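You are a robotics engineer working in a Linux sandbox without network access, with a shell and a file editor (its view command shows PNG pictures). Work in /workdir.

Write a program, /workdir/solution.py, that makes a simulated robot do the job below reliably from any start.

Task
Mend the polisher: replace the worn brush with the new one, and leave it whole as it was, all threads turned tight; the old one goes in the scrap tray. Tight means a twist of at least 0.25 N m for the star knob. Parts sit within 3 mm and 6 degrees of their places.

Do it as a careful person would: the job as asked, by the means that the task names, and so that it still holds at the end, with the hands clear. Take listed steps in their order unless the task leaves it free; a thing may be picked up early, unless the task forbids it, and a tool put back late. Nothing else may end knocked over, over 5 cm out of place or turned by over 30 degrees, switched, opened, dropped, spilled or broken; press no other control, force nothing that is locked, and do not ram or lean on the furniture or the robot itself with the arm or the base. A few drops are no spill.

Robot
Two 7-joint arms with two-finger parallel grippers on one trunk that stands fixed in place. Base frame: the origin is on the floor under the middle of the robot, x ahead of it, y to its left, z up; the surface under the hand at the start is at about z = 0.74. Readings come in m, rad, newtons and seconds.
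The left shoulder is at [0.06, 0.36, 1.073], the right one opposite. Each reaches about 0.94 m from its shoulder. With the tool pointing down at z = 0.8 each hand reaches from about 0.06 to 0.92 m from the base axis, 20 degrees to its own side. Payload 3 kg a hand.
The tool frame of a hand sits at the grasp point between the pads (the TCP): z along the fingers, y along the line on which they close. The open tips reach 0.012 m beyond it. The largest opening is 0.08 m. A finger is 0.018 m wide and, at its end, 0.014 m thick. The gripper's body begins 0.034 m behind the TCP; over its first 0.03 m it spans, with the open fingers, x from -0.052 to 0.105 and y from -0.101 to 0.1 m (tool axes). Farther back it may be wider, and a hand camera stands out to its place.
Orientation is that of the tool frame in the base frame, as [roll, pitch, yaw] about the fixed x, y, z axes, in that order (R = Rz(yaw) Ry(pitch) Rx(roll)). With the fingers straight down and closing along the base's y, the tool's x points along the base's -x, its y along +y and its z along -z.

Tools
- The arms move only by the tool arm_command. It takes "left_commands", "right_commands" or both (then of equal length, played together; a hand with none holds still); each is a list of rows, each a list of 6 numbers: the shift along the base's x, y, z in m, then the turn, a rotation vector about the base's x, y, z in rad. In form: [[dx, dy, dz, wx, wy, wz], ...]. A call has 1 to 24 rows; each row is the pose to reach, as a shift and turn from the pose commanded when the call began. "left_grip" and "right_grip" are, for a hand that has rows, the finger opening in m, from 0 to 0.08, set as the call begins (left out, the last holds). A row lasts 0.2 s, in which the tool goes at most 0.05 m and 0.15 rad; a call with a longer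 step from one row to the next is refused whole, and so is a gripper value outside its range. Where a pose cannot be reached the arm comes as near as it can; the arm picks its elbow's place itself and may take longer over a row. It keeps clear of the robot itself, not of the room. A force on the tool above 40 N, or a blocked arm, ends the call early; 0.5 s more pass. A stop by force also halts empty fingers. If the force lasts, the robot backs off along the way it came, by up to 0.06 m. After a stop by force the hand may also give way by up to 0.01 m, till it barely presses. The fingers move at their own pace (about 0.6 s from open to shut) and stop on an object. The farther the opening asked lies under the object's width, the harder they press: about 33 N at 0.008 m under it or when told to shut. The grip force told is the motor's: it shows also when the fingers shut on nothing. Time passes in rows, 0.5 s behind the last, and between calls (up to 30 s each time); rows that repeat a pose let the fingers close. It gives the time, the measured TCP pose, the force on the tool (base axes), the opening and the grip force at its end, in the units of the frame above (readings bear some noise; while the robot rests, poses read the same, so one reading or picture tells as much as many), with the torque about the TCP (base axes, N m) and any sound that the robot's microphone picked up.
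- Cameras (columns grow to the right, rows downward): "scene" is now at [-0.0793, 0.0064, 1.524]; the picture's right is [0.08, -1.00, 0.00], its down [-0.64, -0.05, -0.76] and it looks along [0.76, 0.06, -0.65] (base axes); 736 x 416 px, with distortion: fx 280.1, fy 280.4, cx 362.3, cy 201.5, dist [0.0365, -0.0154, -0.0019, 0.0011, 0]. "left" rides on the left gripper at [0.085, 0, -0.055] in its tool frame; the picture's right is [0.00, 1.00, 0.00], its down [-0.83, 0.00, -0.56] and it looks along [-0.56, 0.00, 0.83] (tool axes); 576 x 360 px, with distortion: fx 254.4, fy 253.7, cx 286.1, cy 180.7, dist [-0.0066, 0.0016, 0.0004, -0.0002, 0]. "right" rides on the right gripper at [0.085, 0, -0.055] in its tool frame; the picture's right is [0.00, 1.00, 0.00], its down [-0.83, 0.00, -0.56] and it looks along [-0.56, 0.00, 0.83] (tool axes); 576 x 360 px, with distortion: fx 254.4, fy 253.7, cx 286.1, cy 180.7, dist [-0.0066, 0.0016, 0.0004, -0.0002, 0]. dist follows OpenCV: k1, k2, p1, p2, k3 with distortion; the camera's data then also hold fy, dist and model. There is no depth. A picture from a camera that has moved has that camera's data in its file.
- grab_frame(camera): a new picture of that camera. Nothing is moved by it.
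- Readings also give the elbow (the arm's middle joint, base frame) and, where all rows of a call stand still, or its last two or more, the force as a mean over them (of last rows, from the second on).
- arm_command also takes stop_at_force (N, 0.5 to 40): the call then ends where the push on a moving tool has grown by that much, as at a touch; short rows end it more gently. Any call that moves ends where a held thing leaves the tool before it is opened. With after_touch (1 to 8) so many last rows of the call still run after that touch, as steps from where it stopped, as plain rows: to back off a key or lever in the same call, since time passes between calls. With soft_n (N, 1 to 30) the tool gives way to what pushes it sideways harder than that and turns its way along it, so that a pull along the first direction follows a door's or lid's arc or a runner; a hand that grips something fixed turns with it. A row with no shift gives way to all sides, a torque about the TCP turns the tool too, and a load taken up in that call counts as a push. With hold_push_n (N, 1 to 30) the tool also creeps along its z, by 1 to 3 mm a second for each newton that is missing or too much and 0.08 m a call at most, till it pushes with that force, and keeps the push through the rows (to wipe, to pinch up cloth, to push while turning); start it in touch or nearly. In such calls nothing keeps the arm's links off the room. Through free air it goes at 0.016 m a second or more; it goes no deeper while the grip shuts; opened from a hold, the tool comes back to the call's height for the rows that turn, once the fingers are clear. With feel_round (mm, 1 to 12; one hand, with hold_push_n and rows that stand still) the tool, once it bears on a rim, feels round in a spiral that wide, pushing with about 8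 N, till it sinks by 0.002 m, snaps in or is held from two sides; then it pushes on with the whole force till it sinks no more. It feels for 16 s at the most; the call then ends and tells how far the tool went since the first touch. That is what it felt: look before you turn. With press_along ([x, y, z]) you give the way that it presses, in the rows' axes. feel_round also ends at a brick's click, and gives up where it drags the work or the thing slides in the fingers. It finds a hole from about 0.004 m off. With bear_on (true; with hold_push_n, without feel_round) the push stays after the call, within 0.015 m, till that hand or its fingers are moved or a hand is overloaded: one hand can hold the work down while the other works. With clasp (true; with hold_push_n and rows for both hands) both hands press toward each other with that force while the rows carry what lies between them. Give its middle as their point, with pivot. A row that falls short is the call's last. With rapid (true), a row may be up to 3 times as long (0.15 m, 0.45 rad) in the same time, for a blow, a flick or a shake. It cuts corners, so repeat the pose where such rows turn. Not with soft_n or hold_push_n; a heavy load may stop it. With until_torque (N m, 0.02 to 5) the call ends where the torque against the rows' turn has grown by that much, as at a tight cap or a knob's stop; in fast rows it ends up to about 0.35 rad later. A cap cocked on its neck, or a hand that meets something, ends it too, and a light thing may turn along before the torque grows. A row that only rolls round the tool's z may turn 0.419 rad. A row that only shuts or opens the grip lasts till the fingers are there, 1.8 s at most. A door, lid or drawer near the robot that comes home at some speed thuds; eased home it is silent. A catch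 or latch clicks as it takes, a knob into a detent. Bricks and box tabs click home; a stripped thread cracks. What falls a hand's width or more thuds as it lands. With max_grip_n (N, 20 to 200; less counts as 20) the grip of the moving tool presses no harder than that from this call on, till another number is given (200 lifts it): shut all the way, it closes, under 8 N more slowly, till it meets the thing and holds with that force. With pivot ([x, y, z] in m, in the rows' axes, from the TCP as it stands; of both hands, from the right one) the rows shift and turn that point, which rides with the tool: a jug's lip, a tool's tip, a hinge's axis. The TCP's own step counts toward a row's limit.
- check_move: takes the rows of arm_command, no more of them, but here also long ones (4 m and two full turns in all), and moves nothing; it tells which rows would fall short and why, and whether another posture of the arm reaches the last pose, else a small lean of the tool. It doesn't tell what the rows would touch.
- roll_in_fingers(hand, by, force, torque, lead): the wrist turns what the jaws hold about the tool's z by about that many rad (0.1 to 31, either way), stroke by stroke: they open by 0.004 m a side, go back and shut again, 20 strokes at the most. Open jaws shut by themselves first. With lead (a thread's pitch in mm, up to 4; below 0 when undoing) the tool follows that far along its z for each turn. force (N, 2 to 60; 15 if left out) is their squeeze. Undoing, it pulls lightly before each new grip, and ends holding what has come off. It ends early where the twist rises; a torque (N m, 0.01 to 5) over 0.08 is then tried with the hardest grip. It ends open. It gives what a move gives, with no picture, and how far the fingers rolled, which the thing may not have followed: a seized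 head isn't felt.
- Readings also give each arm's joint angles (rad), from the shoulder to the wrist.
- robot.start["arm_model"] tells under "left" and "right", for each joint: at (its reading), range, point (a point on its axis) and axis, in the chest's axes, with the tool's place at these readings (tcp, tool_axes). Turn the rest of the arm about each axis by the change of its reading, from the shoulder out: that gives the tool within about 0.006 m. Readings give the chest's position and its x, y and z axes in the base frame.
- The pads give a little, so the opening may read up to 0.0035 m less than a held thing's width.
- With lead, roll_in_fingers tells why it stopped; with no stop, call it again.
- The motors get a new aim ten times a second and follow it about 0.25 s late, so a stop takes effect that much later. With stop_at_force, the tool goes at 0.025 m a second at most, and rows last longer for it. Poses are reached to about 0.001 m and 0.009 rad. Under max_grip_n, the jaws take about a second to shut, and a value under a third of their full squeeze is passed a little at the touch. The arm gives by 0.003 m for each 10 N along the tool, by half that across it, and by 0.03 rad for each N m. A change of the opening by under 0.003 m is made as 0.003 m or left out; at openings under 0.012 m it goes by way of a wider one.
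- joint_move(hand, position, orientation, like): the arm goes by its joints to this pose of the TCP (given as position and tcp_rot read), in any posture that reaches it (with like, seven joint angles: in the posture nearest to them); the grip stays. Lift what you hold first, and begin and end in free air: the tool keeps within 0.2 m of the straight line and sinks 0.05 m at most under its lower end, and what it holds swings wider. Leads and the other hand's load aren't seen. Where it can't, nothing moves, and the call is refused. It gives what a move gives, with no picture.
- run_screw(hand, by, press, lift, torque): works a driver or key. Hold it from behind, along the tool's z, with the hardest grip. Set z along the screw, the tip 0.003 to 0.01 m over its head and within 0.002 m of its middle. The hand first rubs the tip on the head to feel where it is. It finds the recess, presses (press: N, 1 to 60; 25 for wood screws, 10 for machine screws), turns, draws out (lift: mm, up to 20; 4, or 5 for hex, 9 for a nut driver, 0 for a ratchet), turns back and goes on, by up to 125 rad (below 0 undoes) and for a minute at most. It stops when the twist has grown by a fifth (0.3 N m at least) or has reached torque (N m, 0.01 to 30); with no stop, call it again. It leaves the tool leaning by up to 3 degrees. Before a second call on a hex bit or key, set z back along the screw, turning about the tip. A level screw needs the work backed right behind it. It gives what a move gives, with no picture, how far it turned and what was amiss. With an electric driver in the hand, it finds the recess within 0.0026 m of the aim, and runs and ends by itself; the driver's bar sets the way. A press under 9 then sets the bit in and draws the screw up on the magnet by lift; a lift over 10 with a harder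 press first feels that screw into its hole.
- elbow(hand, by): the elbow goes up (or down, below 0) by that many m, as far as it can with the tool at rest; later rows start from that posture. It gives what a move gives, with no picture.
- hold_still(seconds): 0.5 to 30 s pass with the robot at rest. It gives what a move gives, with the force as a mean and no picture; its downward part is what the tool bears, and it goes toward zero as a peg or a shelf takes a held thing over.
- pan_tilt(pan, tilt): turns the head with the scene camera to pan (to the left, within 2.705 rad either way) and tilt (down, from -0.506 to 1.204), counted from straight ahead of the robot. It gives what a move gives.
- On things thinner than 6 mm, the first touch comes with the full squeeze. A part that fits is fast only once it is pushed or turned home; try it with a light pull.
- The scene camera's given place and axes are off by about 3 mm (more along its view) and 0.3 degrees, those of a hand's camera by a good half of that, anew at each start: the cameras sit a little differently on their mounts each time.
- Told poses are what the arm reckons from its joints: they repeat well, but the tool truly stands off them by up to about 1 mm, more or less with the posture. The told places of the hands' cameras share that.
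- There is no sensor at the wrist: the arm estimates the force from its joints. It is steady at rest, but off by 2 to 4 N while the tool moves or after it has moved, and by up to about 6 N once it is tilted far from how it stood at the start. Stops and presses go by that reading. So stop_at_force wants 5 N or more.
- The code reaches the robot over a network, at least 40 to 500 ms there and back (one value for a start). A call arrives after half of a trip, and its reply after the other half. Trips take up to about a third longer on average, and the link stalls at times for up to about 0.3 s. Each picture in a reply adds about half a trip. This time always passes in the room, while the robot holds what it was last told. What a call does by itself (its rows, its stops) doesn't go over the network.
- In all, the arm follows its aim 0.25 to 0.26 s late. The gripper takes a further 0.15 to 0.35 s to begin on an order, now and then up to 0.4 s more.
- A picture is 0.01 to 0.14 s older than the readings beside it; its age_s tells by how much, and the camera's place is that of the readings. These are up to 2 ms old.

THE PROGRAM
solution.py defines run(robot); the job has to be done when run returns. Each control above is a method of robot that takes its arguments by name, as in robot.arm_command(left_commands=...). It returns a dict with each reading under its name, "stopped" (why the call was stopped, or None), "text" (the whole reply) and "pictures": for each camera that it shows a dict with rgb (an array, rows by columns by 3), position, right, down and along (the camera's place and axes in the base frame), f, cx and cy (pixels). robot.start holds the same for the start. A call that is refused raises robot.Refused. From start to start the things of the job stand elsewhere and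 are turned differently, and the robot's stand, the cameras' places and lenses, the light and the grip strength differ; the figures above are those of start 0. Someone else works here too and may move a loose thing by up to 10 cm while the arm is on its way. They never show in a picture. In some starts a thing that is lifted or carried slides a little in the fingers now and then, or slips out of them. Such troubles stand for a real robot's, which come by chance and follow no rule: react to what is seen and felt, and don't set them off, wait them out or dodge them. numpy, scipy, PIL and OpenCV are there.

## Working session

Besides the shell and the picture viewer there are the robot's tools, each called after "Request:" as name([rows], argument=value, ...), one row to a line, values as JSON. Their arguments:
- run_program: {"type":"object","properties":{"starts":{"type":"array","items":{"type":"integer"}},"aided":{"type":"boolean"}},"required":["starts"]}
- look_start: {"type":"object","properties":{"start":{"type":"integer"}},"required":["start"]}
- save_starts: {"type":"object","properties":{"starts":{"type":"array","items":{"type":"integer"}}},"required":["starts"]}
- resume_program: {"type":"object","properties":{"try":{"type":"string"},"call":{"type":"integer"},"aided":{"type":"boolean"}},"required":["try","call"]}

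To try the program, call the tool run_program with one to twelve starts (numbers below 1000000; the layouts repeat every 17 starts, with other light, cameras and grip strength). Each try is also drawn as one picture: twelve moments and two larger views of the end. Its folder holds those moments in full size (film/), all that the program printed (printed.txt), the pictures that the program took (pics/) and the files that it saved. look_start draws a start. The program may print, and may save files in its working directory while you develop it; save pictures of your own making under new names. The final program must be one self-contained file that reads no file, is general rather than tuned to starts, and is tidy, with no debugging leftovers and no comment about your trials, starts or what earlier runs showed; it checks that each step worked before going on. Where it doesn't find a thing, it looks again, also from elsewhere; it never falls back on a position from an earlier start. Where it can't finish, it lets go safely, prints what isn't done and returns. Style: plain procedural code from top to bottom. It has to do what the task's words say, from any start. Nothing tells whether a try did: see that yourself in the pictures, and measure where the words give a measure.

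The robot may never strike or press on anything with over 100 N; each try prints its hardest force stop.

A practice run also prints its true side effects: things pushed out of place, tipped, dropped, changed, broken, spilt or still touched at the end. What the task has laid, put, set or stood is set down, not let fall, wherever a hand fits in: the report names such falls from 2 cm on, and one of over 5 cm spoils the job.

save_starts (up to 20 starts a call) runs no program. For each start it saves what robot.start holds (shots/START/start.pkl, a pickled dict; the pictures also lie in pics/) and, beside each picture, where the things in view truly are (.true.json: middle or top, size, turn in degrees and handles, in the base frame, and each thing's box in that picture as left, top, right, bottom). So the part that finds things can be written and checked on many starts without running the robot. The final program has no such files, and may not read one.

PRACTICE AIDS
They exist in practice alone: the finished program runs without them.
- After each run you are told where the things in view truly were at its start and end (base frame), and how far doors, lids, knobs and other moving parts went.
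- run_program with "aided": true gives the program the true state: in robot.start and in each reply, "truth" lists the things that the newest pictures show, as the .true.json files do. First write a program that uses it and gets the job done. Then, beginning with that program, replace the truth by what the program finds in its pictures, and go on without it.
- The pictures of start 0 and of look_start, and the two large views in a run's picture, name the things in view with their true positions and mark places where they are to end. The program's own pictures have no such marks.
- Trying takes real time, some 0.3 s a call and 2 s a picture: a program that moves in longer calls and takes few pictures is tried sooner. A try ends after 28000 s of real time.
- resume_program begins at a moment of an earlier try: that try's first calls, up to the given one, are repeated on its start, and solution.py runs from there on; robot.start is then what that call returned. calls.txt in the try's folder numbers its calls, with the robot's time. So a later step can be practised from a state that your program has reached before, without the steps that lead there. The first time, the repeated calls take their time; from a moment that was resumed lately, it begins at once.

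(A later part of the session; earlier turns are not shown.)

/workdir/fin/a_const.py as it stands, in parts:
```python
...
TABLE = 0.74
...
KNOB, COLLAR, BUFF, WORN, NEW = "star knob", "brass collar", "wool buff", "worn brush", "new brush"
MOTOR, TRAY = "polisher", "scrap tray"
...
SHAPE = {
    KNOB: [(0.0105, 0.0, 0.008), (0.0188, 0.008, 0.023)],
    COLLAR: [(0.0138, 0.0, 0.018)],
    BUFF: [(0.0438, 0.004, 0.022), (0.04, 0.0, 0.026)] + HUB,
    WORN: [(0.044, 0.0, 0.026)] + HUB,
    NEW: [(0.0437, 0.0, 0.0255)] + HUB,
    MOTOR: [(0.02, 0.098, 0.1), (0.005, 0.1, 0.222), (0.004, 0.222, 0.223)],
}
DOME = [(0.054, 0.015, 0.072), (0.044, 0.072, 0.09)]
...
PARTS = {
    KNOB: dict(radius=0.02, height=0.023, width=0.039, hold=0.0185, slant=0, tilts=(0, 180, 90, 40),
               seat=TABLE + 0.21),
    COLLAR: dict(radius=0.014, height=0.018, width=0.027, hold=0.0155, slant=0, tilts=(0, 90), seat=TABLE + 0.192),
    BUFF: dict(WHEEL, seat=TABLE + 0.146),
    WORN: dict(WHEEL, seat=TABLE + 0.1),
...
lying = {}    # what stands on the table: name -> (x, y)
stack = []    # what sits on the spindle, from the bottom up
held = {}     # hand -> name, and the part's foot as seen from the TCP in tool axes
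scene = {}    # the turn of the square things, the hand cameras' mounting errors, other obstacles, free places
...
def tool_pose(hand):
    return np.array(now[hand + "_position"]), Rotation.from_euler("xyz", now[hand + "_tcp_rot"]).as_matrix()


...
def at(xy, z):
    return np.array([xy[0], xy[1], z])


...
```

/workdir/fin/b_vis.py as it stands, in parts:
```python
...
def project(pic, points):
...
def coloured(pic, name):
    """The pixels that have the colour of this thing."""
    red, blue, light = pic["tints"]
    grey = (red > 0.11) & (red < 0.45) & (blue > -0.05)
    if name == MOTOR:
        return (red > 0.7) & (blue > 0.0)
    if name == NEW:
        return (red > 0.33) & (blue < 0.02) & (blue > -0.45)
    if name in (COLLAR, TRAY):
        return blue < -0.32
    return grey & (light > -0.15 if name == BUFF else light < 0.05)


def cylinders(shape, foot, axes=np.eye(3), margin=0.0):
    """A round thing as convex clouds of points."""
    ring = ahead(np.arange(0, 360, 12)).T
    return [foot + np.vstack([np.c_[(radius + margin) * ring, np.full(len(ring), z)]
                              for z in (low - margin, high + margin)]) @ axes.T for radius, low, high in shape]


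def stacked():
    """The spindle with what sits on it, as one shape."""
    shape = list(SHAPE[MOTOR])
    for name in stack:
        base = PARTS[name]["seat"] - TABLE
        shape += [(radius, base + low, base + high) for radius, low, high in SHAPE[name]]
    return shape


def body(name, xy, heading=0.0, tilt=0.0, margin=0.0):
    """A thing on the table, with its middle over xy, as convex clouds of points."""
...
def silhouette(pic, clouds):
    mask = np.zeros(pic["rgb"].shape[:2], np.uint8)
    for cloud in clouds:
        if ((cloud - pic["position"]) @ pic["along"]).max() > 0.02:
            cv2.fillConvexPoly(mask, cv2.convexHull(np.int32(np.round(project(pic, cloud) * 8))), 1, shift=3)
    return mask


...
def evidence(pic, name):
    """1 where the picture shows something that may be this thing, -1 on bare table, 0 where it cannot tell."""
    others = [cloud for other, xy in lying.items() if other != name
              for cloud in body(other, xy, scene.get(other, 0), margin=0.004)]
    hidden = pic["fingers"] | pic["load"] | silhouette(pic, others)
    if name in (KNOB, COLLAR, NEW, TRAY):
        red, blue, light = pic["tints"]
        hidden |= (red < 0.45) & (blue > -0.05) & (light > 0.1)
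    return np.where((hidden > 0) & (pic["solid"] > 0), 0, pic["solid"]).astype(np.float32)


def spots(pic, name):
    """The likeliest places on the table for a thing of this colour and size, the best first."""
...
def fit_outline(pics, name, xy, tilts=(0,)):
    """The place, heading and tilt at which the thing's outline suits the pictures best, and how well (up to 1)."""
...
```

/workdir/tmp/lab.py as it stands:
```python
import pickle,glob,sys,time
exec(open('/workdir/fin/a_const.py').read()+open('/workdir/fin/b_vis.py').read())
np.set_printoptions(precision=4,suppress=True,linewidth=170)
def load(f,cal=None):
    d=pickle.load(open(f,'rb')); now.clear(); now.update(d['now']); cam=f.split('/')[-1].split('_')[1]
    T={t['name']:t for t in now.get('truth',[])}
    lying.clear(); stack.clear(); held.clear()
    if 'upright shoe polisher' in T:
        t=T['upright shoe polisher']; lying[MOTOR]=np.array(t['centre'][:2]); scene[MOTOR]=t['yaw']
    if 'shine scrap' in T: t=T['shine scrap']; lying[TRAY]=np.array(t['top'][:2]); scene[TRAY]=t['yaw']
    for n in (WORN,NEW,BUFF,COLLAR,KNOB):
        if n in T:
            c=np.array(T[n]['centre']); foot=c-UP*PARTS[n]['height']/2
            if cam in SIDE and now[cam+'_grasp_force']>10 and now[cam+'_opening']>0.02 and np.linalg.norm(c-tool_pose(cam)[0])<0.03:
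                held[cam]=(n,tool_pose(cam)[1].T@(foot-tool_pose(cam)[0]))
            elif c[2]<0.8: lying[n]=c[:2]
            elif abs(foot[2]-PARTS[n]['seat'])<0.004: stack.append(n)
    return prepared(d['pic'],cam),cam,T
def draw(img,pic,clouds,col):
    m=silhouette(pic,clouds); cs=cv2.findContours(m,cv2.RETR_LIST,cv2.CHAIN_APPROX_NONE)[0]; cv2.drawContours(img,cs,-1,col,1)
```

View /workdir/tmp/a.png

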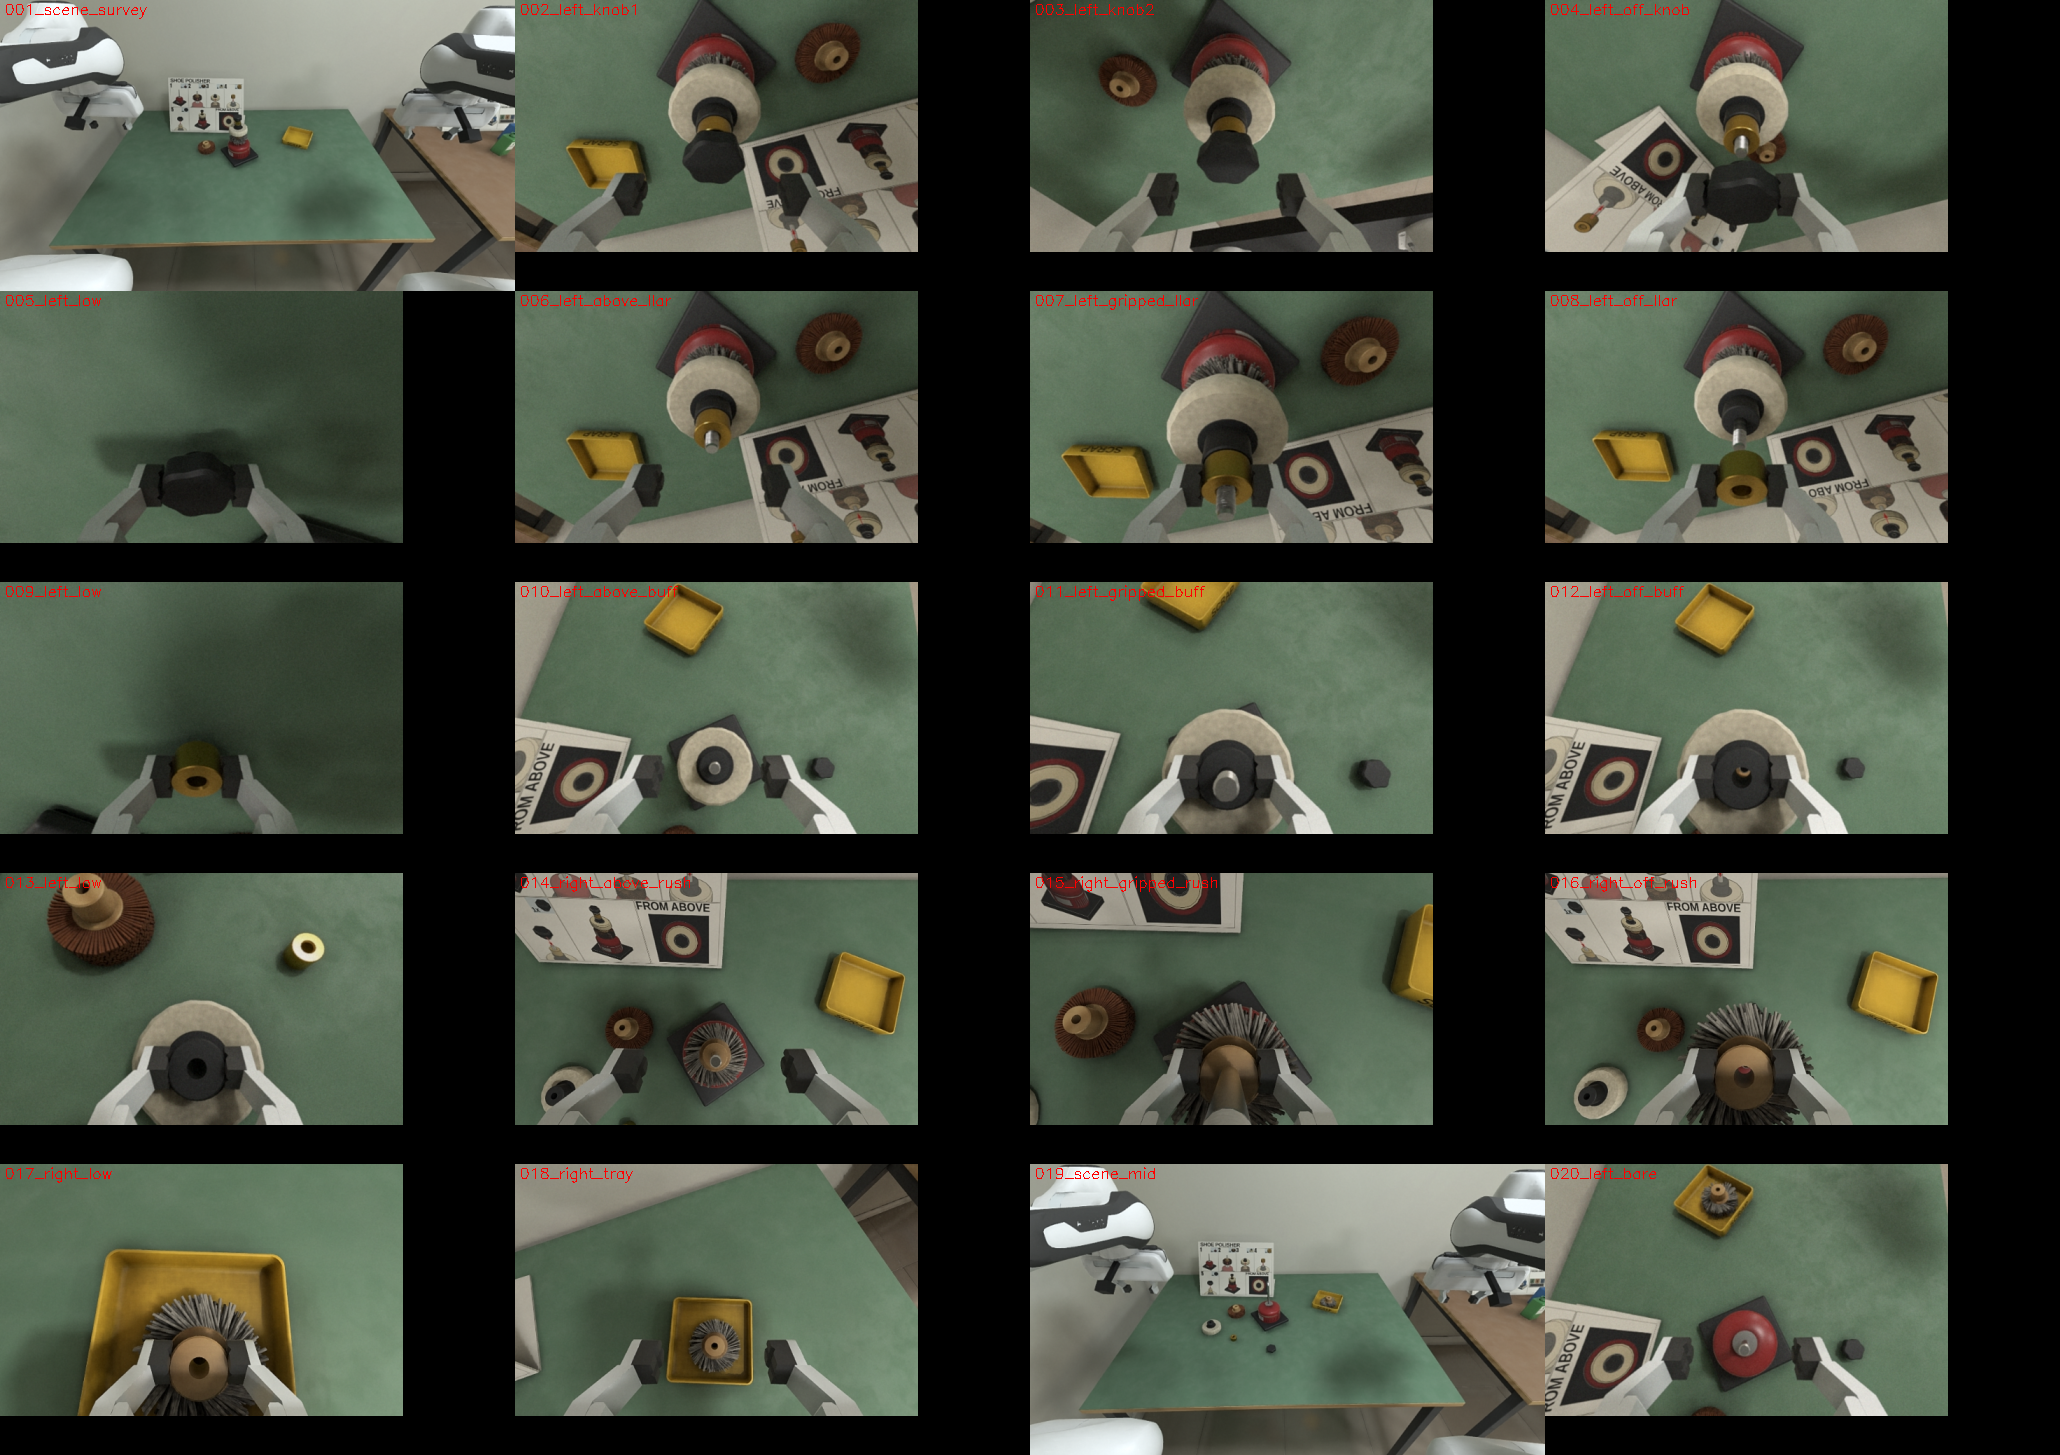

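```bash
cd /workdir && cat > tmp/t5.py <<'EOF'
exec(open('/workdir/tmp/lab.py').read())
for f in sorted(glob.glob('/workdir/runs/*/*_scene_*.pkl')):
    try: pic,cam,T=load(f)
    except Exception as e: print(f,'ERR',e); continue
    true=dict(lying); ts=dict(scene); lying.clear(); s=''; t0=time.time()
    for n in (MOTOR,TRAY,NEW,BUFF,COLLAR,KNOB):
        if n not in true: continue
        sp=spots(pic,n)
        if not sp: s+=' | %s NONE'%n[-4:]; continue
        fits=[fit_outline([pic],n,p) for p in sp]
        xy,hd,_,q=fits[0]
        s+=' | %s n%d %s %s q%.2f'%(n[-4:],len(sp),np.round((sp[0]-true[n])*1000).astype(int),np.round((xy-true[n])*1000).astype(int),q)
        if n in(MOTOR,TRAY): s+=' a%d'%((hd-ts[n]+45)%90-45); scene[n]=hd
        if len(sp)>1: s+=' alt%s'%np.round([x[3] for x in fits[1:]],2)
        lying[n]=xy
    print(f.split('/')[-2][4:],f.split('_')[-1][:-4],s,'%.1fs'%(time.time()-t0))
EOF
python3 tmp/t5.py
```

```text
start1 survey  | sher n1 [-31   6] [11  5] q0.90 a0 | tray n1 [9 1] [2 5] q0.99 a-2 | rush n2 [-11   5] [0 6] q0.95 alt[0.66] 0.2s
start12 survey  | sher n1 [-29 -14] [24  6] q0.96 a3 | tray n1 [16 -2] [6 0] q1.00 a0 | rush n1 [-5  2] [4 2] q0.96 0.2s
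start13 survey  | sher n1 [-39  -6] [13  3] q0.93 a-1 | tray n1 [8 1] [0 3] q0.99 a0 | rush n1 [-17  -4] [-4  1] q0.92 0.2s
start2 survey  | sher n1 [-45 -10] [10 -5] q0.90 a3 | tray n1 [ 8 -4] [-1 -2] q0.99 a0 | rush n1 [-10  -4] [-3 -4] q0.95 0.2s
start3 survey  | sher n1 [-24  -7] [11 -3] q0.96 a0 | tray n1 [-6 -2] [-14  -1] q0.98 a0 | rush n1 [-13  -9] [-5 -6] q0.96 0.2s
start5 survey  | sher n1 [-24  15] [11  2] q0.92 a-2 | tray n1 [2 4] [-2  6] q1.00 a0 | rush n1 [-9  5] [-2  5] q0.95 0.2s
start6 survey  | sher n1 [-53 -13] [23  8] q0.94 a-3 | tray n1 [18  0] [9 0] q0.99 a0 | rush n1 [-6  4] [6 7] q0.92 0.2s
start7 survey  | sher n1 [-15  -4] [23 -2] q0.96 a-2 | tray n1 [11 -5] [ 3 -4] q0.99 a0 | rush n1 [-7 -4] [ 4 -2] q0.95 0.2s
start104 survey  | sher n1 [-41 -10] [12  1] q0.89 a1 | tray n1 [12  0] [2 1] q0.99 a0 | rush n1 [-10  -4] [0 0] q0.97 0.2s
start104 mid  | sher n1 [-1 -6] [7 0] q0.86 a1 | tray n2 [48  0] [2 1] q0.99 a0 alt[0.99] | rush n1 [-10  -4] [2 0] q0.96 | buff n3 [-13  -9] [ 1 -2] q0.98 alt[0.38 0.25] | llar n1 [0 1] [4 1] q0.95 | knob n3 [2 1] [ 2 -1] q0.63 alt[0.9  0.99] 0.3s
start105 survey  | sher n1 [-20   0] [19  2] q0.95 a-1 | tray n1 [ 6 -2] [-4  3] q0.98 a1 | rush n2 [-9 -2] [-1  0] q0.95 alt[0.74] 0.3s
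start108 survey  | sher n1 [-57 -17] [13  0] q0.93 a-7 | tray n1 [ 6 -4] [-3 -4] q0.99 a0 | rush n1 [-10  -4] [-2 -2] q0.94 0.2s
start108 mid  | sher n2 [-1  0] [13 -4] q0.89 a-2 alt[0.89] | tray n2 [46 -8] [-3 -4] q0.99 a0 alt[0.99] | rush n1 [-10  -4] [-3 -1] q0.95 | buff n3 [ 545 -787] [ 614 -774] q0.04 alt[0.97 0.22] | llar n1 [-2  0] [ 0 -1] q0.93 | knob n3 [1 0] [1 1] q0.54 alt[0.81 0.74] 0.4s
start108 end  | sher n1 [-57 -16] [12 -2] q0.93 a1 | tray n2 [46 -8] [-3 -4] q0.99 a0 alt[0.99] 0.2s
start109 survey  | sher n1 [-11   0] [23  4] q0.96 a2 | tray n1 [15 -1] [6 1] q1.00 a0 | rush n1 [-3  0] [7 3] q0.95 0.2s
start114 survey  | sher n1 [-17 -18] [24  0] q0.97 a1 | tray n1 [20 -6] [ 8 -6] q1.00 a1 | rush n3 [-1 -2] [ 9 -5] q0.95 alt[0.69 0.91] 0.3s
start114 mid  | sher n1 [ -1 -10] [24  1] q0.95 a1 | tray n2 [ 56 -14] [11 -5] q1.00 a0 alt[1.] | rush n2 [-1 -2] [ 9 -4] q0.95 alt[0.69] | buff n3 [-14  -4] [ 6 -3] q0.96 alt[0.19 0.4 ] | llar n1 [9 0] [9 0] q0.98 | knob n3 [11  0] [9 0] q0.64 alt[0.65 0.45] 0.4s
start114 end  | sher n1 [-28 -19] [25  1] q0.97 a3 | tray n2 [ 60 -18] [11 -5] q1.00 a0 alt[1.] 0.2s
start117 survey  | sher n1 [-52   9] [12  1] q0.91 a5 | tray n1 [10 -5] [ 5 -1] q0.99 a0 | rush n2 [-8 -3] [ 4 -2] q0.93 alt[0.36] 0.3s
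start104 survey  | sher n1 [-41 -10] [12  1] q0.89 a1 | tray n1 [12  0] [2 1] q0.99 a0 | rush n1 [-10  -4] [0 0] q0.97 0.2s
start104 slip  | sher n1 [-41 -10] [7 1] q0.90 a-2 | tray n1 [12  0] [2 1] q0.99 a0 | rush n1 [-7 24] [0 3] q0.97 0.2s
start105 survey  | sher n1 [-20   0] [19  2] q0.95 a-1 | tray n1 [ 6 -2] [-4  3] q0.98 a1 | rush n2 [-9 -2] [-1  0] q0.95 alt[0.74] 0.2s
start105 slip  | sher n1 [-20   0] [17  3] q0.96 a-2 | tray n1 [ 6 -2] [-3  0] q0.99 a0 | rush n2 [-8 -3] [1 0] q0.96 alt[0.71] 0.2s
start105 slip  | sher n1 [-24   0] [17  3] q0.96 a-3 | tray n1 [ 6 -2] [-3  0] q0.99 a0 | rush n2 [-16  -6] [2 2] q0.87 alt[0.73] 0.2s
start109 survey  | sher n1 [-11   0] [23  4] q0.96 a2 | tray n1 [15 -1] [6 1] q1.00 a0 | rush n1 [-3  0] [7 3] q0.95 0.2s
start109 slip  | sher n1 [-11   0] [23  4] q0.96 a2 | tray n1 [15 -1] [ 6 -1] q1.00 a0 | rush n1 [-6  0] [5 1] q0.91 0.2s
start109 slip  | sher n1 [-11   0] [23  3] q0.96 a0 | tray n1 [15 -1] [ 6 -1] q1.00 a0 | rush n1 [-5 -1] [6 2] q0.95 0.2s
start117 survey  | sher n1 [-48   9] [14 -3] q0.91 a-1 | tray n1 [10 -5] [ 4 -2] q0.99 a0 | rush n2 [-8 -3] [ 4 -2] q0.93 alt[0.33] 0.3s
start120 survey  | sher n1 [-27  -2] [19 -2] q0.90 a-1 | tray n1 [17 -6] [ 4 -4] q0.99 a1 | rush n2 [-3  1] [6 1] q0.94 alt[0.67] 0.3s
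start121 survey  | sher n1 [-37 -10] [16 -3] q0.89 a2 | tray n1 [12 -4] [4 0] q1.00 a0 | rush n1 [-6 -4] [ 3 -3] q0.94 0.2s
start121 slip  | sher n1 [-37 -10] [11 -3] q0.88 a2 | tray n1 [12 -4] [ 4 -2] q1.00 a-2 | rush n1 [-6 -5] [ 4 -1] q0.96 0.3s
start121 slip  | sher n1 [-37 -10] [11 -2] q0.89 a2 | tray n1 [12 -4] [ 4 -2] q1.00 a-2 | rush n1 [-4 -3] [ 4 -1] q0.94 0.2s
start121 slip  | sher n1 [-37 -10] [12 -2] q0.89 a2 | tray n1 [12 -4] [ 4 -2] q1.00 a-2 | rush n1 [-7 -4] [4 0] q0.94 0.2s
start123 survey  | sher n1 [-38   4] [19 -2] q0.92 a-1 | tray n1 [15 -7] [ 2 -4] q0.99 a0 | rush n1 [-8 -7] [ 2 -2] q0.94 0.2s
start124 survey  | sher n1 [-4 11] [30  1] q0.92 a-2 | tray n1 [26 -4] [17  2] q1.00 a1 | rush n1 [7 5] [15  4] q0.93 0.2s
start124 slip  | sher NONE | tray n1 [-2  4] [19  2] q1.00 a4 | rush NONE 0.1s
start124 slip  | sher n1 [-40   7] [37  3] q0.98 a-5 | tray n1 [22 -4] [18  1] q1.00 a1 | rush n1 [4 5] [15  4] q0.91 0.2s
start124 slip  | sher NONE | tray n1 [ 14 -12] [20  1] q1.00 a3 | rush n1 [8 5] [15  5] q0.91 0.1s
start0 survey  | sher n1 [14  7] [22  4] q0.86 a-4 | tray n3 [-24 -20] [14  1] q0.99 a1 alt[0.99 0.99] | rush n1 [-1  2] [12  4] q0.92 | buff n3 [666 147] [723 160] q0.29 alt[0.2  0.96] | llar n1 [8 5] [11  2] q0.94 | knob n3 [13  1] [13  1] q0.59 alt[0.39 0.34] 0.4s
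start0 survey  | sher n2 [14  3] [23  4] q0.86 a-3 alt[0.86] | tray n3 [-24 -20] [14  2] q0.99 a1 alt[0.99 0.99] | rush n1 [-1  2] [12  4] q0.92 | buff n3 [666 179] [725 154] q0.25 alt[0.18 0.25] | llar n1 [8 5] [12  2] q0.93 | knob n3 [13  1] [13  1] q0.57 alt[0.47 0.36] 0.5s
```

```bash
cd /workdir && cat > tmp/t6.py <<'EOF'
exec(open('/workdir/tmp/lab.py').read())
ims=[]
for run in ('011_start0','012_start0'):
  fs=sorted(glob.glob(f'/workdir/runs/{run}/*a.pkl'))
  for fa in fs:
    fb=sorted(glob.glob(f'/workdir/runs/{run}/%03d_*'%(int(fa.split('/')[-1][:3])+1)))[0]
    pa,cam,T=load(fa); pb,cam,T=load(fb)
    tag=fa.split('_')[-1][:4]; n=[k for k in lying if k[-4:]==tag and k!=WORN][0]; t=T[n]
    s=''
    for pics in ([pa],[pb],[pa,pb]):
        t0=time.time(); xy,hd,tilt,q=fit_outline(pics,n,lying[n]+[.006,.004],PARTS[n]['tilts'])
        s+=' | tilt %d hd %d q %.2f err %s'%(tilt,hd%360,q,np.round((xy-lying[n])*1000,1))
    each=[round(fit_outline([pa,pb],n,lying[n],(k,))[3],2) for k in PARTS[n]['tilts']]
    print(fa.split('/')[-1][:-5],'true tilt',t['tilt'],'yaw',t['yaw'],s,each,'%.1f'%(time.time()-t0))
    for p in (pa,pb):
        img=p['rgb'][:,:,::-1].copy(); draw(img,p,body(n,xy,hd,tilt),(0,0,255)); u,v=project(p,at(xy,0.755)).astype(int); r=55 if PARTS[n]['radius']<0.03 else 110
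        img=cv2.copyMakeBorder(img,150,150,150,150,0)[v+150-r:v+150+r,u+150-r:u+150+r]; ims.append(cv2.resize(img,(200,200),interpolation=cv2.INTER_CUBIC))
while len(ims)%8: ims.append(ims[0]*0)
cv2.imwrite('/workdir/tmp/a.png',np.vstack([np.hstack(ims[i:i+8]) for i in range(0,len(ims),8)]))
EOF
python3 tmp/t6.py; grep -m2 "'name'" runs/011_start0/log.txt | tail -1
```

```text
002_right_knob0 true tilt 0 yaw -68.0  | tilt 180 hd 0 q 0.92 err [-5.1  2.8] | tilt 180 hd 0 q 0.92 err [-0.6  0.7] | tilt 0 hd 0 q 0.90 err [-0.6  0.4] [np.float64(0.9), np.float64(0.84), np.float64(0.79), np.float64(0.88)] 0.5
004_right_knob1 true tilt 90 yaw -117.0  | tilt 40 hd 148 q 0.87 err [-4.8  3.4] | tilt 90 hd 149 q 0.86 err [0. 1.] | tilt 90 hd 153 q 0.85 err [-0.6  1.6] [np.float64(0.71), np.float64(0.65), np.float64(0.85), np.float64(0.7)] 0.8
006_right_knob2 true tilt 180 yaw 157.0  | tilt 40 hd 190 q 0.86 err [ 4.8 -0.5] | tilt 180 hd 0 q 0.88 err [0.3 1. ] | tilt 180 hd 0 q 0.87 err [-0.6  1. ] [np.float64(0.81), np.float64(0.86), np.float64(0.7), np.float64(0.81)] 0.5
008_right_knob3 true tilt 90 yaw 60.0  | tilt 40 hd 134 q 0.67 err [-0.3  1. ] | tilt 90 hd 333 q 0.85 err [0. 1.] | tilt 90 hd 330 q 0.73 err [-0.6  1.3] [np.float64(0.58), np.float64(0.57), np.float64(0.73), np.float64(0.61)] 0.5
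010_right_knob4 true tilt 0 yaw -14.0  | tilt 90 hd 321 q 0.92 err [-1.8  2.2] | tilt 180 hd 0 q 0.92 err [-1.2  2.2] | tilt 40 hd 196 q 0.88 err [0.9 1.9] [np.float64(0.88), np.float64(0.82), np.float64(0.78), np.float64(0.87)] 0.5
012_right_llar0 true tilt 0 yaw -79.0  | tilt 0 hd 0 q 0.97 err [-3.   0.2] | tilt 0 hd 0 q 0.89 err [-1.1  0.6] | tilt 0 hd 0 q 0.89 err [-2.2  0.2] [np.float64(0.89), np.float64(0.79)] 0.2
014_right_llar1 true tilt 90 yaw -90.0  | tilt 90 hd 183 q 0.97 err [-2.   0.2] | tilt 90 hd 357 q 0.93 err [-0.1 -0.2] | tilt 90 hd 357 q 0.91 err [-1.1  0.2] [np.float64(0.81), np.float64(0.92)] 0.2
002_right_buff0 true tilt 0 yaw -70.0  | tilt 0 hd 0 q 0.98 err [-2.6  0.7] | tilt 0 hd 0 q 0.97 err [-1.3  0. ] | tilt 0 hd 0 q 0.97 err [-1.9  0.7] [np.float64(0.97), np.float64(0.8), np.float64(0.55), np.float64(0.84)] 0.8
004_right_buffside true tilt 90 yaw -119.0  | tilt 90 hd 150 q 0.94 err [-19.1  10.6] | tilt 90 hd 330 q 0.94 err [-0.6  0. ] | tilt 90 hd 330 q 0.94 err [-1.3  0. ] [np.float64(0.52), np.float64(0.68), np.float64(0.94), np.float64(0.64)] 0.8
006_right_bufflean true tilt 146 yaw -159.0  | tilt 146 hd 323 q 0.97 err [-1.3  1.4] | tilt 146 hd 319 q 0.97 err [-1.3  0. ] | tilt 146 hd 321 q 0.97 err [-1.9  0.7] [np.float64(0.77), np.float64(0.82), np.float64(0.65), np.float64(0.97)] 0.8
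008_right_buffpress true tilt 146 yaw -159.0  | tilt 146 hd 322 q 0.98 err [-1.9  0.7] | tilt 146 hd 127 q 0.93 err [-4.6  4. ] | tilt 146 hd 320 q 0.97 err [-1.9  0.7] [np.float64(0.77), np.float64(0.82), np.float64(0.66), np.float64(0.97)] 0.9
010_right_buffpress true tilt 146 yaw -158.0  | tilt 146 hd 322 q 0.98 err [-1.9  1.4] | tilt 146 hd 325 q 0.97 err [-1.3  1.4] | tilt 146 hd 322 q 0.97 err [-1.9  1.4] [np.float64(0.76), np.float64(0.81), np.float64(0.65), np.float64(0.97)] 0.8
012_right_buffend true tilt 0 yaw -78.0  | tilt 0 hd 0 q 0.98 err [-1.9  1.4] | tilt 0 hd 0 q 0.97 err [-1.3  0. ] | tilt 0 hd 0 q 0.97 err [-1.3  0.7] [np.float64(0.97), np.float64(0.81), np.float64(0.55), np.float64(0.84)] 0.8
014_left_rush0 true tilt 0 yaw 139.0  | tilt 0 hd 0 q 0.97 err [1.4 0.7] | tilt 0 hd 0 q 0.96 err [1.4 1.4] | tilt 0 hd 0 q 0.97 err [1.4 1.4] [np.float64(0.97), np.float64(0.83), np.float64(0.54), np.float64(0.85)] 0.6
016_left_rushside true tilt 90 yaw 150.0  | tilt 90 hd 61 q 0.98 err [0.7 0.7] | tilt 90 hd 60 q 0.96 err [0.1 1.4] | tilt 90 hd 60 q 0.98 err [0.7 0.7] [np.float64(0.52), np.float64(0.7), np.float64(0.98), np.float64(0.73)] 0.7
018_left_rushlean true tilt 146 yaw 162.0  | tilt 146 hd 71 q 0.99 err [1.4 0.7] | tilt 146 hd 288 q 0.94 err [ 1.4 -5.9] | tilt 146 hd 73 q 0.98 err [0.7 0.7] [np.float64(0.77), np.float64(0.85), np.float64(0.63), np.float64(0.99)] 0.6
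020_left_rushpress true tilt 146 yaw 162.0  | tilt 146 hd 72 q 0.99 err [1.4 1.4] | tilt 146 hd 73 q 0.99 err [0.7 2. ] | tilt 146 hd 72 q 0.98 err [1.4 1.4] [np.float64(0.77), np.float64(0.85), np.float64(0.63), np.float64(0.98)] 0.6
022_left_rushpress true tilt 146 yaw 163.0  | tilt 146 hd 72 q 0.99 err [1.4 0.7] | tilt 146 hd 73 q 0.99 err [0.7 0.7] | tilt 146 hd 72 q 0.98 err [1.4 0.7] [np.float64(0.77), np.float64(0.85), np.float64(0.63), np.float64(0.98)] 0.7
024_left_rushend true tilt 0 yaw 139.0  | tilt 0 hd 0 q 0.97 err [2.  1.4] | tilt 0 hd 0 q 0.96 err [1.4 1.4] | tilt 0 hd 0 q 0.97 err [2.  1.4] [np.float64(0.97), np.float64(0.83), np.float64(0.53), np.float64(0.85)] 0.7
    {'name': 'star knob', 'centre': [0.469, -0.079, 0.751], 'size': [0.04, 0.04, 0.023], 'yaw': -68.0, 'tilt': 0, 'foot_top_z': [0.74, 0.763]}
```

View /workdir/tmp/a.png

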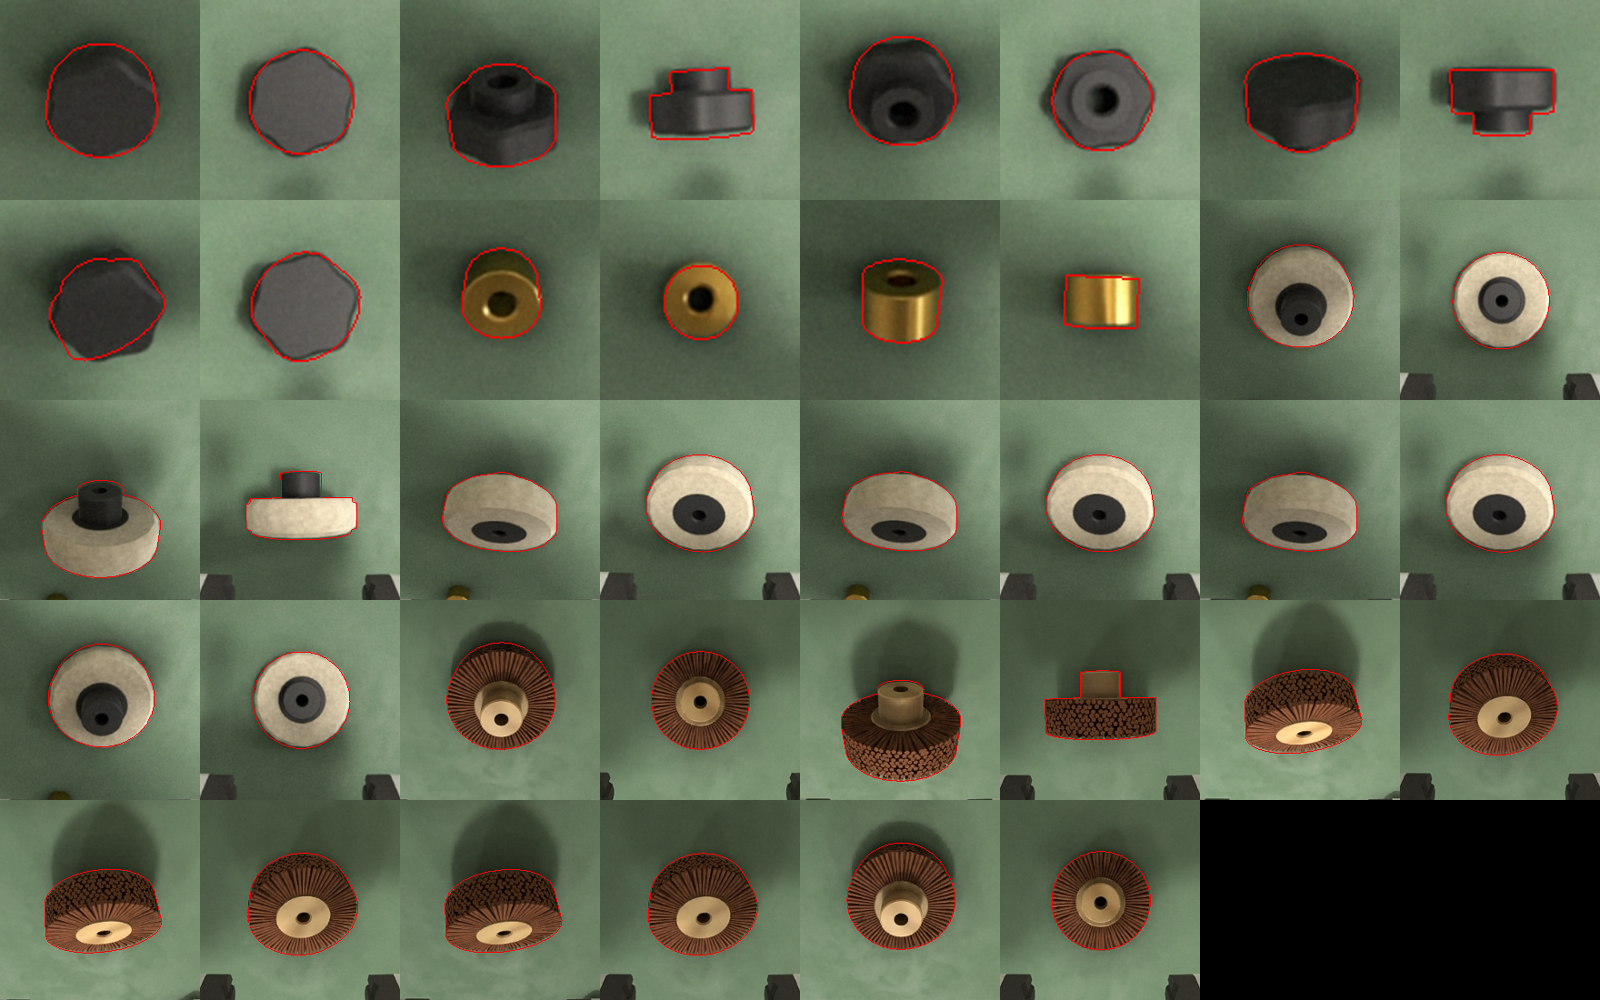

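```bash
cd /workdir && cat > tmp/t7.py <<'EOF'
exec(open('/workdir/tmp/lab.py').read())
from collections import defaultdict
R=defaultdict(list)
def share(pic,name,foot):
    mask=silhouette(pic,cylinders(SHAPE[name],foot))>pic['fingers']
    return coloured(pic,name)[mask].mean() if mask.sum()>50 else np.nan
for f in sorted(glob.glob('/workdir/runs/0[01][0-9]_*/*.pkl')):
    tag=f.split('/')[-1][4:-4]
    if 'scene' in tag or not f.split('/')[-2][:3] in('009','010'): continue
    try: pic,cam,T=load(f)
    except Exception as e: continue
    if MOTOR not in lying: continue
    if any(k in tag for k in ('above','bare','_on_','done','knob1','knob2','slip')) and cam not in held and np.linalg.norm(tool_pose(cam)[0][:2]-lying[MOTOR])<0.02:
        top=stack[-1] if stack else None
        nxt={None:[WORN,NEW],WORN:[BUFF],NEW:[BUFF],BUFF:[COLLAR],COLLAR:[KNOB],KNOB:[]}[top]
        vert=tool_pose(cam)[1][2,2]<-0.9
        if top: R[top,'yes',vert].append(share(pic,top,at(lying[MOTOR],PARTS[top]['seat'])))
        for n in nxt: R[n,'no',vert].append(share(pic,n,at(lying[MOTOR],PARTS[n]['seat'])))
    for n in lying:
        if n in PARTS and T[n]['tilt']<5 and np.linalg.norm(tool_pose(cam)[0][:2]-lying[n])<0.2 and cam not in held:
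            R[n,'table',0].append(share(pic,n,at(lying[n],TABLE)))
            for m in (KNOB,COLLAR,BUFF,WORN,NEW):
                if m!=n and PARTS[m]['slant']==PARTS[n]['slant']: R[m,'on '+n,0].append(share(pic,m,at(lying[n],TABLE)))
for k in sorted(R): v=np.array(R[k]); v=v[np.isfinite(v)]; print(k,len(v),np.round(np.percentile(v,[0,10,50,90,100]),2) if len(v) else '')
for f in sorted(glob.glob('/workdir/runs/011_start0/*knob[024]?.pkl')):
    pic,cam,T=load(f); v=pic['tints'][2][silhouette(pic,cylinders([(0.008,0,0)],at(lying[KNOB],TABLE+0.023)))>0]; print(f[-10:],T[KNOB]['tilt'],np.round(np.percentile(v,[5,50,95]),2))
EOF
python3 tmp/t7.py
```

```text
('brass collar', 'no', np.False_) 7 [0. 0. 0. 0. 0.]
('brass collar', 'on star knob', 0) 7 [0. 0. 0. 0. 0.]
('brass collar', 'table', 0) 10 [0.25 0.33 0.79 0.89 1.  ]
('brass collar', 'yes', np.True_) 8 [0.39 0.55 0.62 0.66 0.68]
('new brush', 'no', np.False_) 3 [0. 0. 0. 0. 0.]
('new brush', 'on wool buff', 0) 9 [0. 0. 0. 0. 0.]
('new brush', 'on worn brush', 0) 3 [0.34 0.34 0.34 0.34 0.34]
('new brush', 'table', 0) 37 [0.19 0.78 0.93 0.99 1.  ]
('new brush', 'yes', np.False_) 3 [0.93 0.93 0.93 0.94 0.94]
('star knob', 'no', np.True_) 8 [0.06 0.06 0.12 0.31 0.34]
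('star knob', 'on brass collar', 0) 10 [0.   0.   0.   0.01 0.01]
('star knob', 'table', 0) 7 [0.85 0.86 0.86 0.92 0.98]
('star knob', 'yes', np.True_) 14 [0.79 0.84 0.87 0.95 0.95]
('wool buff', 'no', np.False_) 7 [0.02 0.02 0.03 0.09 0.1 ]
('wool buff', 'on new brush', 0) 37 [0.   0.   0.   0.01 0.01]
('wool buff', 'on worn brush', 0) 3 [0.   0.02 0.08 0.16 0.18]
('wool buff', 'table', 0) 9 [0.58 0.62 0.68 0.75 0.9 ]
('wool buff', 'yes', np.False_) 7 [0.68 0.69 0.7  0.71 0.72]
('worn brush', 'no', np.False_) 3 [0.09 0.1  0.12 0.16 0.17]
('worn brush', 'on new brush', 0) 37 [0.   0.02 0.04 0.12 0.24]
('worn brush', 'on wool buff', 0) 9 [0.24 0.28 0.33 0.46 0.52]
('worn brush', 'table', 0) 3 [0.61 0.61 0.61 0.64 0.64]
('worn brush', 'yes', np.False_) 4 [0.64 0.64 0.66 0.69 0.7 ]
knob0a.pkl 0 [-0.85 -0.81 -0.78]
knob0b.pkl 0 [-0.51 -0.47 -0.44]
knob2a.pkl 180 [-2.74 -1.12 -0.87]
knob2b.pkl 180 [-2.71 -0.71 -0.42]
knob4a.pkl 0 [-0.95 -0.9  -0.87]
knob4b.pkl 0 [-0.5  -0.46 -0.42]
```

```bash
cd /workdir && cat > tmp/t8.py <<'EOF'
exec(open('/workdir/tmp/lab.py').read())
def share(pic,name,foot):
    mask=silhouette(pic,cylinders(SHAPE[name],foot))>pic['fingers']
    return coloured(pic,name)[mask].mean() if mask.sum()>50 else np.nan
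ims=[]
for f in sorted(glob.glob('/workdir/runs/0[01][0-9]_*/*.pkl')):
    tag=f.split('/')[-1][4:-4]
    if 'scene' in tag or not f.split('/')[-2][:3] in('008','009','010'): continue
    pic,cam,T=load(f)
    for n in (NEW,COLLAR):
        if n in lying and T[n]['tilt']<5 and np.linalg.norm(tool_pose(cam)[0][:2]-lying[n])<0.2 and cam not in held:
            s=share(pic,n,at(lying[n],TABLE))
            if s<0.75:
                m=silhouette(pic,body(n,lying[n]))>0
                print(f[14:],n,round(s,2),[np.round(np.percentile(c[m],[10,50,90]),2) for c in pic['tints']])
                img=pic['rgb'][:,:,::-1].copy(); draw(img,pic,body(n,lying[n]),(0,0,255)); ims.append(img)
while len(ims)%3: ims.append(ims[0]*0)
cv2.imwrite('/workdir/tmp/a.png',np.vstack([np.hstack(ims[i:i+3]) for i in range(0,len(ims),3)]))
EOF
python3 tmp/t8.py
```

```text
009_start108/026_left_high_buff.pkl brass collar 0.25 [array([0.17, 0.23, 0.33]), array([-0.65, -0.18,  0.07]), array([-0.94,  0.48,  0.73])]
009_start108/027_left_near_buff.pkl brass collar 0.34 [array([0.19, 0.22, 0.38]), array([-1.05,  0.01,  0.2 ]), array([-0.74,  0.35,  0.78])]
009_start114/014_right_above_rush.pkl new brush 0.19 [array([0.03, 0.11, 0.44]), array([-0.09, -0.02,  0.02]), array([-1.53, -0.96, -0.69])]
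009_start114/020_right_bare.pkl new brush 0.24 [array([0.04, 0.13, 0.49]), array([-0.19, -0.01,  0.03]), array([-1.65, -1.08, -0.68])]
010_start124/005_right_slip.pkl new brush 0.72 [array([0.19, 0.23, 0.65]), array([-0.19,  0.11,  0.15]), array([-1.13, -0.72,  0.32])]
010_start124/006_right_slip.pkl new brush 0.71 [array([0.19, 0.23, 0.66]), array([-0.2 ,  0.1 ,  0.15]), array([-1.11, -0.72,  0.32])]
```

View /workdir/tmp/a.png

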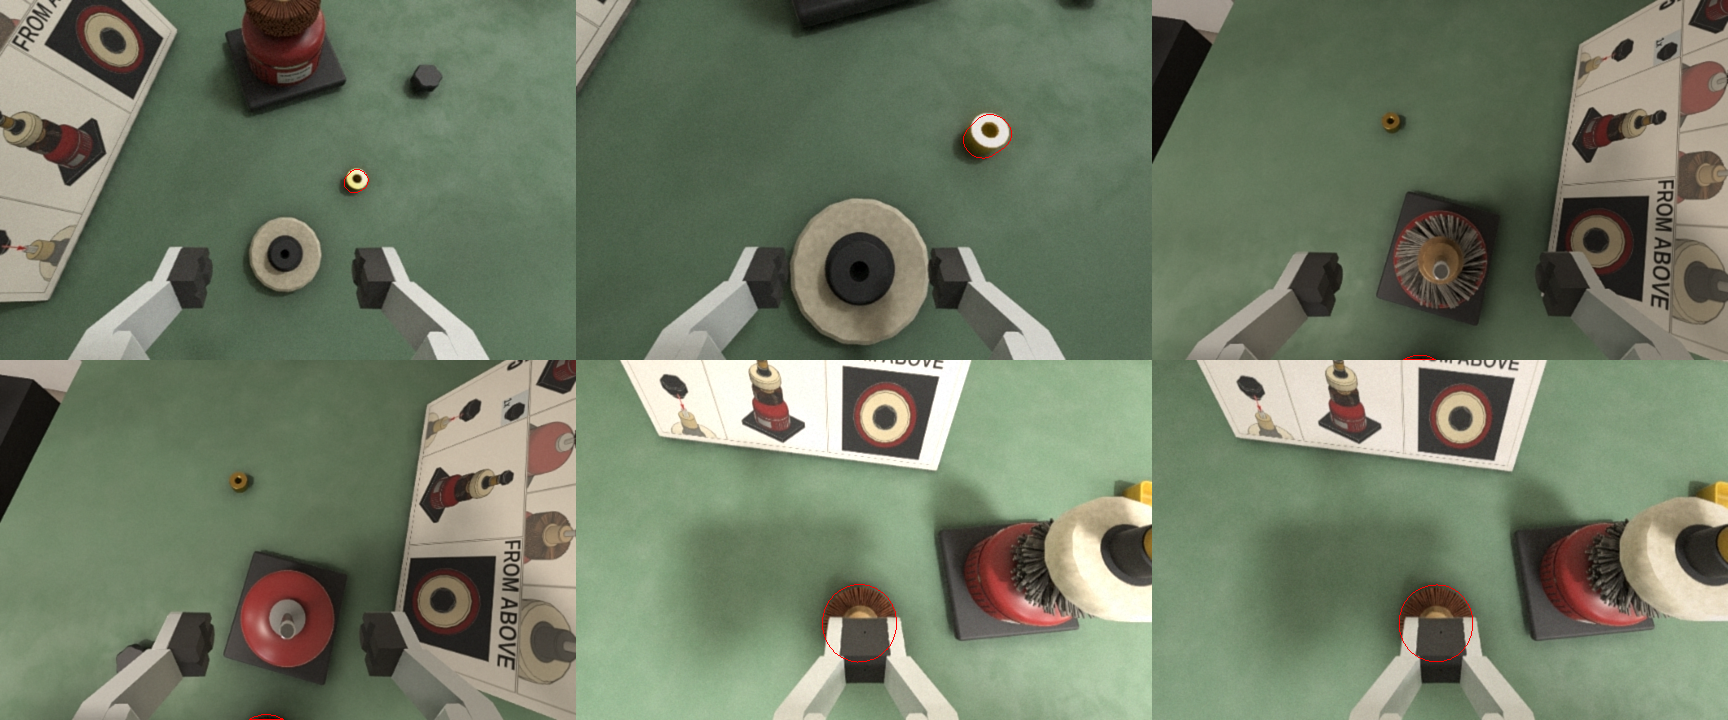

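```bash
cd /workdir && python3 - <<'EOF'
import re
s=open('fin/b_vis.py').read()
s=s.replace('''    others = [cloud for other, xy in lying.items() if other != name
              for cloud in body(other, xy, scene.get(other, 0), margin=0.004)]
    hidden = pic["fingers"] | pic["load"] | silhouette(pic, others)
    if name in (KNOB, COLLAR, NEW, TRAY):
        red, blue, light = pic["tints"]
        hidden |= (red < 0.45) & (blue > -0.05) & (light > 0.1)
    return np.where((hidden > 0) & (pic["solid"] > 0), 0, pic["solid"]).astype(np.float32)
''','''    red, blue, light = pic["tints"]
    others = [cloud for other, xy in lying.items() if other != name and {other, name} != {WORN, TRAY}
              for cloud in body(other, xy, scene.get(other, 0), margin=0.004)]
    hidden = pic["fingers"] | pic["load"] | silhouette(pic, others)
    if name not in (BUFF, COLLAR, WORN):
        hidden |= (red < 0.45) & (blue > -0.05) & (light > 0.1)
    solid = np.where(coloured(pic, TRAY), -1, pic["solid"]) if name == WORN else pic["solid"]
    return np.where((hidden > 0) & (solid > 0), 0, solid).astype(np.float32)
''')
s=s.replace('''    for name in stack:
        base = PARTS[name]["seat"] - TABLE
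        shape += [(radius, base + low, base + high) for radius, low, high in SHAPE[name]]
''','''    for name, foot in stack.items():
        shape += [(radius, foot - TABLE + low, foot - TABLE + high) for radius, low, high in SHAPE[name]]
''')
open('fin/b_vis.py','w').write(s)
s=open('fin/a_const.py').read()
s=s.replace('stack = []    # what sits on the spindle, from the bottom up','stack = {}    # what sits on the spindle: name -> the height of its foot').replace('(0.02, 0.098, 0.1), (0.005, 0.1, 0.222), (0.004, 0.222, 0.223)','(0.0193, 0.098, 0.1), (0.005, 0.1, 0.222), (0.0042, 0.222, 0.223)')
open('fin/a_const.py','w').write(s)
s=open('tmp/lab.py').read()
s=s.replace("stack.append(n)","stack[n]=PARTS[n]['seat']")
open('tmp/lab.py','w').write(s)
EOF
cat > tmp/t9.py <<'EOF'
exec(open('/workdir/tmp/lab.py').read())
from collections import defaultdict
R=defaultdict(list); rng=np.random.default_rng(0)
for f in sorted(glob.glob('/workdir/runs/0[01][0-9]_*/*.pkl')):
    tag=f.split('/')[-1][4:-4]
    if 'scene' in tag or not f.split('/')[-2][:3] in('008','009','010'): continue
    pic,cam,T=load(f)
    if MOTOR not in lying: continue
    c=lying[MOTOR].copy(); d=np.linalg.norm(tool_pose(cam)[0][:2]-c); vert=tool_pose(cam)[1][2,2]<-0.9
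    if d>0.25 or tool_pose(cam)[0][2]<0.97 or (cam in held and not vert and d<0.1): continue
    a=rng.uniform(0,6.28); xy,hd,_,q=fit_outline([pic],MOTOR,c+0.03*np.array([np.cos(a),np.sin(a)]))
    sp=spots(pic,MOTOR)
    m=silhouette(pic,cylinders(DOME,at(c,TABLE)))>(pic['fingers']|pic['load'])
    red=coloured(pic,MOTOR)[m].mean() if m.sum()>50 else np.nan
    R[vert,d<0.05,cam in held,len(stack)].append((np.linalg.norm(xy-c)*1000,q,np.linalg.norm(sp[0]-c)*1000 if sp else 999,red))
for k in sorted(R):
    v=np.array(R[k]); print('vert %d above %d held %d stack %d'%k,len(v),'err med %.1f max %.1f'%(np.median(v[:,0]),v[:,0].max()),'q min %.2f'%v[:,1].min(),'spot',np.round(np.percentile(v[:,2],[50,100])),'red',np.round(np.percentile(v[:,3],[0,50]),2))
EOF
python3 tmp/t9.py
```

```text
vert 0 above 0 held 0 stack 0 3 err med 1.8 max 1.9 q min 0.90 spot [26. 36.] red [0.62 0.63]
vert 0 above 0 held 0 stack 4 6 err med 3.4 max 6.9 q min 0.95 spot [35. 39.] red [0.36 0.39]
vert 0 above 1 held 0 stack 0 3 err med 1.5 max 2.4 q min 0.93 spot [8. 9.] red [0.74 0.74]
vert 0 above 1 held 0 stack 1 7 err med 3.3 max 5.9 q min 0.93 spot [999. 999.] red [0.03 0.05]
vert 0 above 1 held 0 stack 2 7 err med 2.9 max 5.4 q min 0.89 spot [999. 999.] red [0. 0.]
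vert 1 above 0 held 0 stack 2 3 err med 3.0 max 5.7 q min 0.96 spot [51. 55.] red [0.48 0.57]
vert 1 above 0 held 0 stack 3 3 err med 5.6 max 7.1 q min 0.95 spot [43. 47.] red [0.45 0.51]
vert 1 above 1 held 0 stack 3 8 err med 4.7 max 5.6 q min 0.93 spot [25. 28.] red [0.2  0.24]
vert 1 above 1 held 0 stack 4 21 err med 2.6 max 5.6 q min 0.92 spot [23. 30.] red [0.21 0.24]
vert 1 above 1 held 1 stack 2 7 err med 3.3 max 5.3 q min 0.92 spot [25. 28.] red [0.2  0.24]
vert 1 above 1 held 1 stack 3 8 err med 2.3 max 3.9 q min 0.93 spot [25. 29.] red [0.22 0.25]
```

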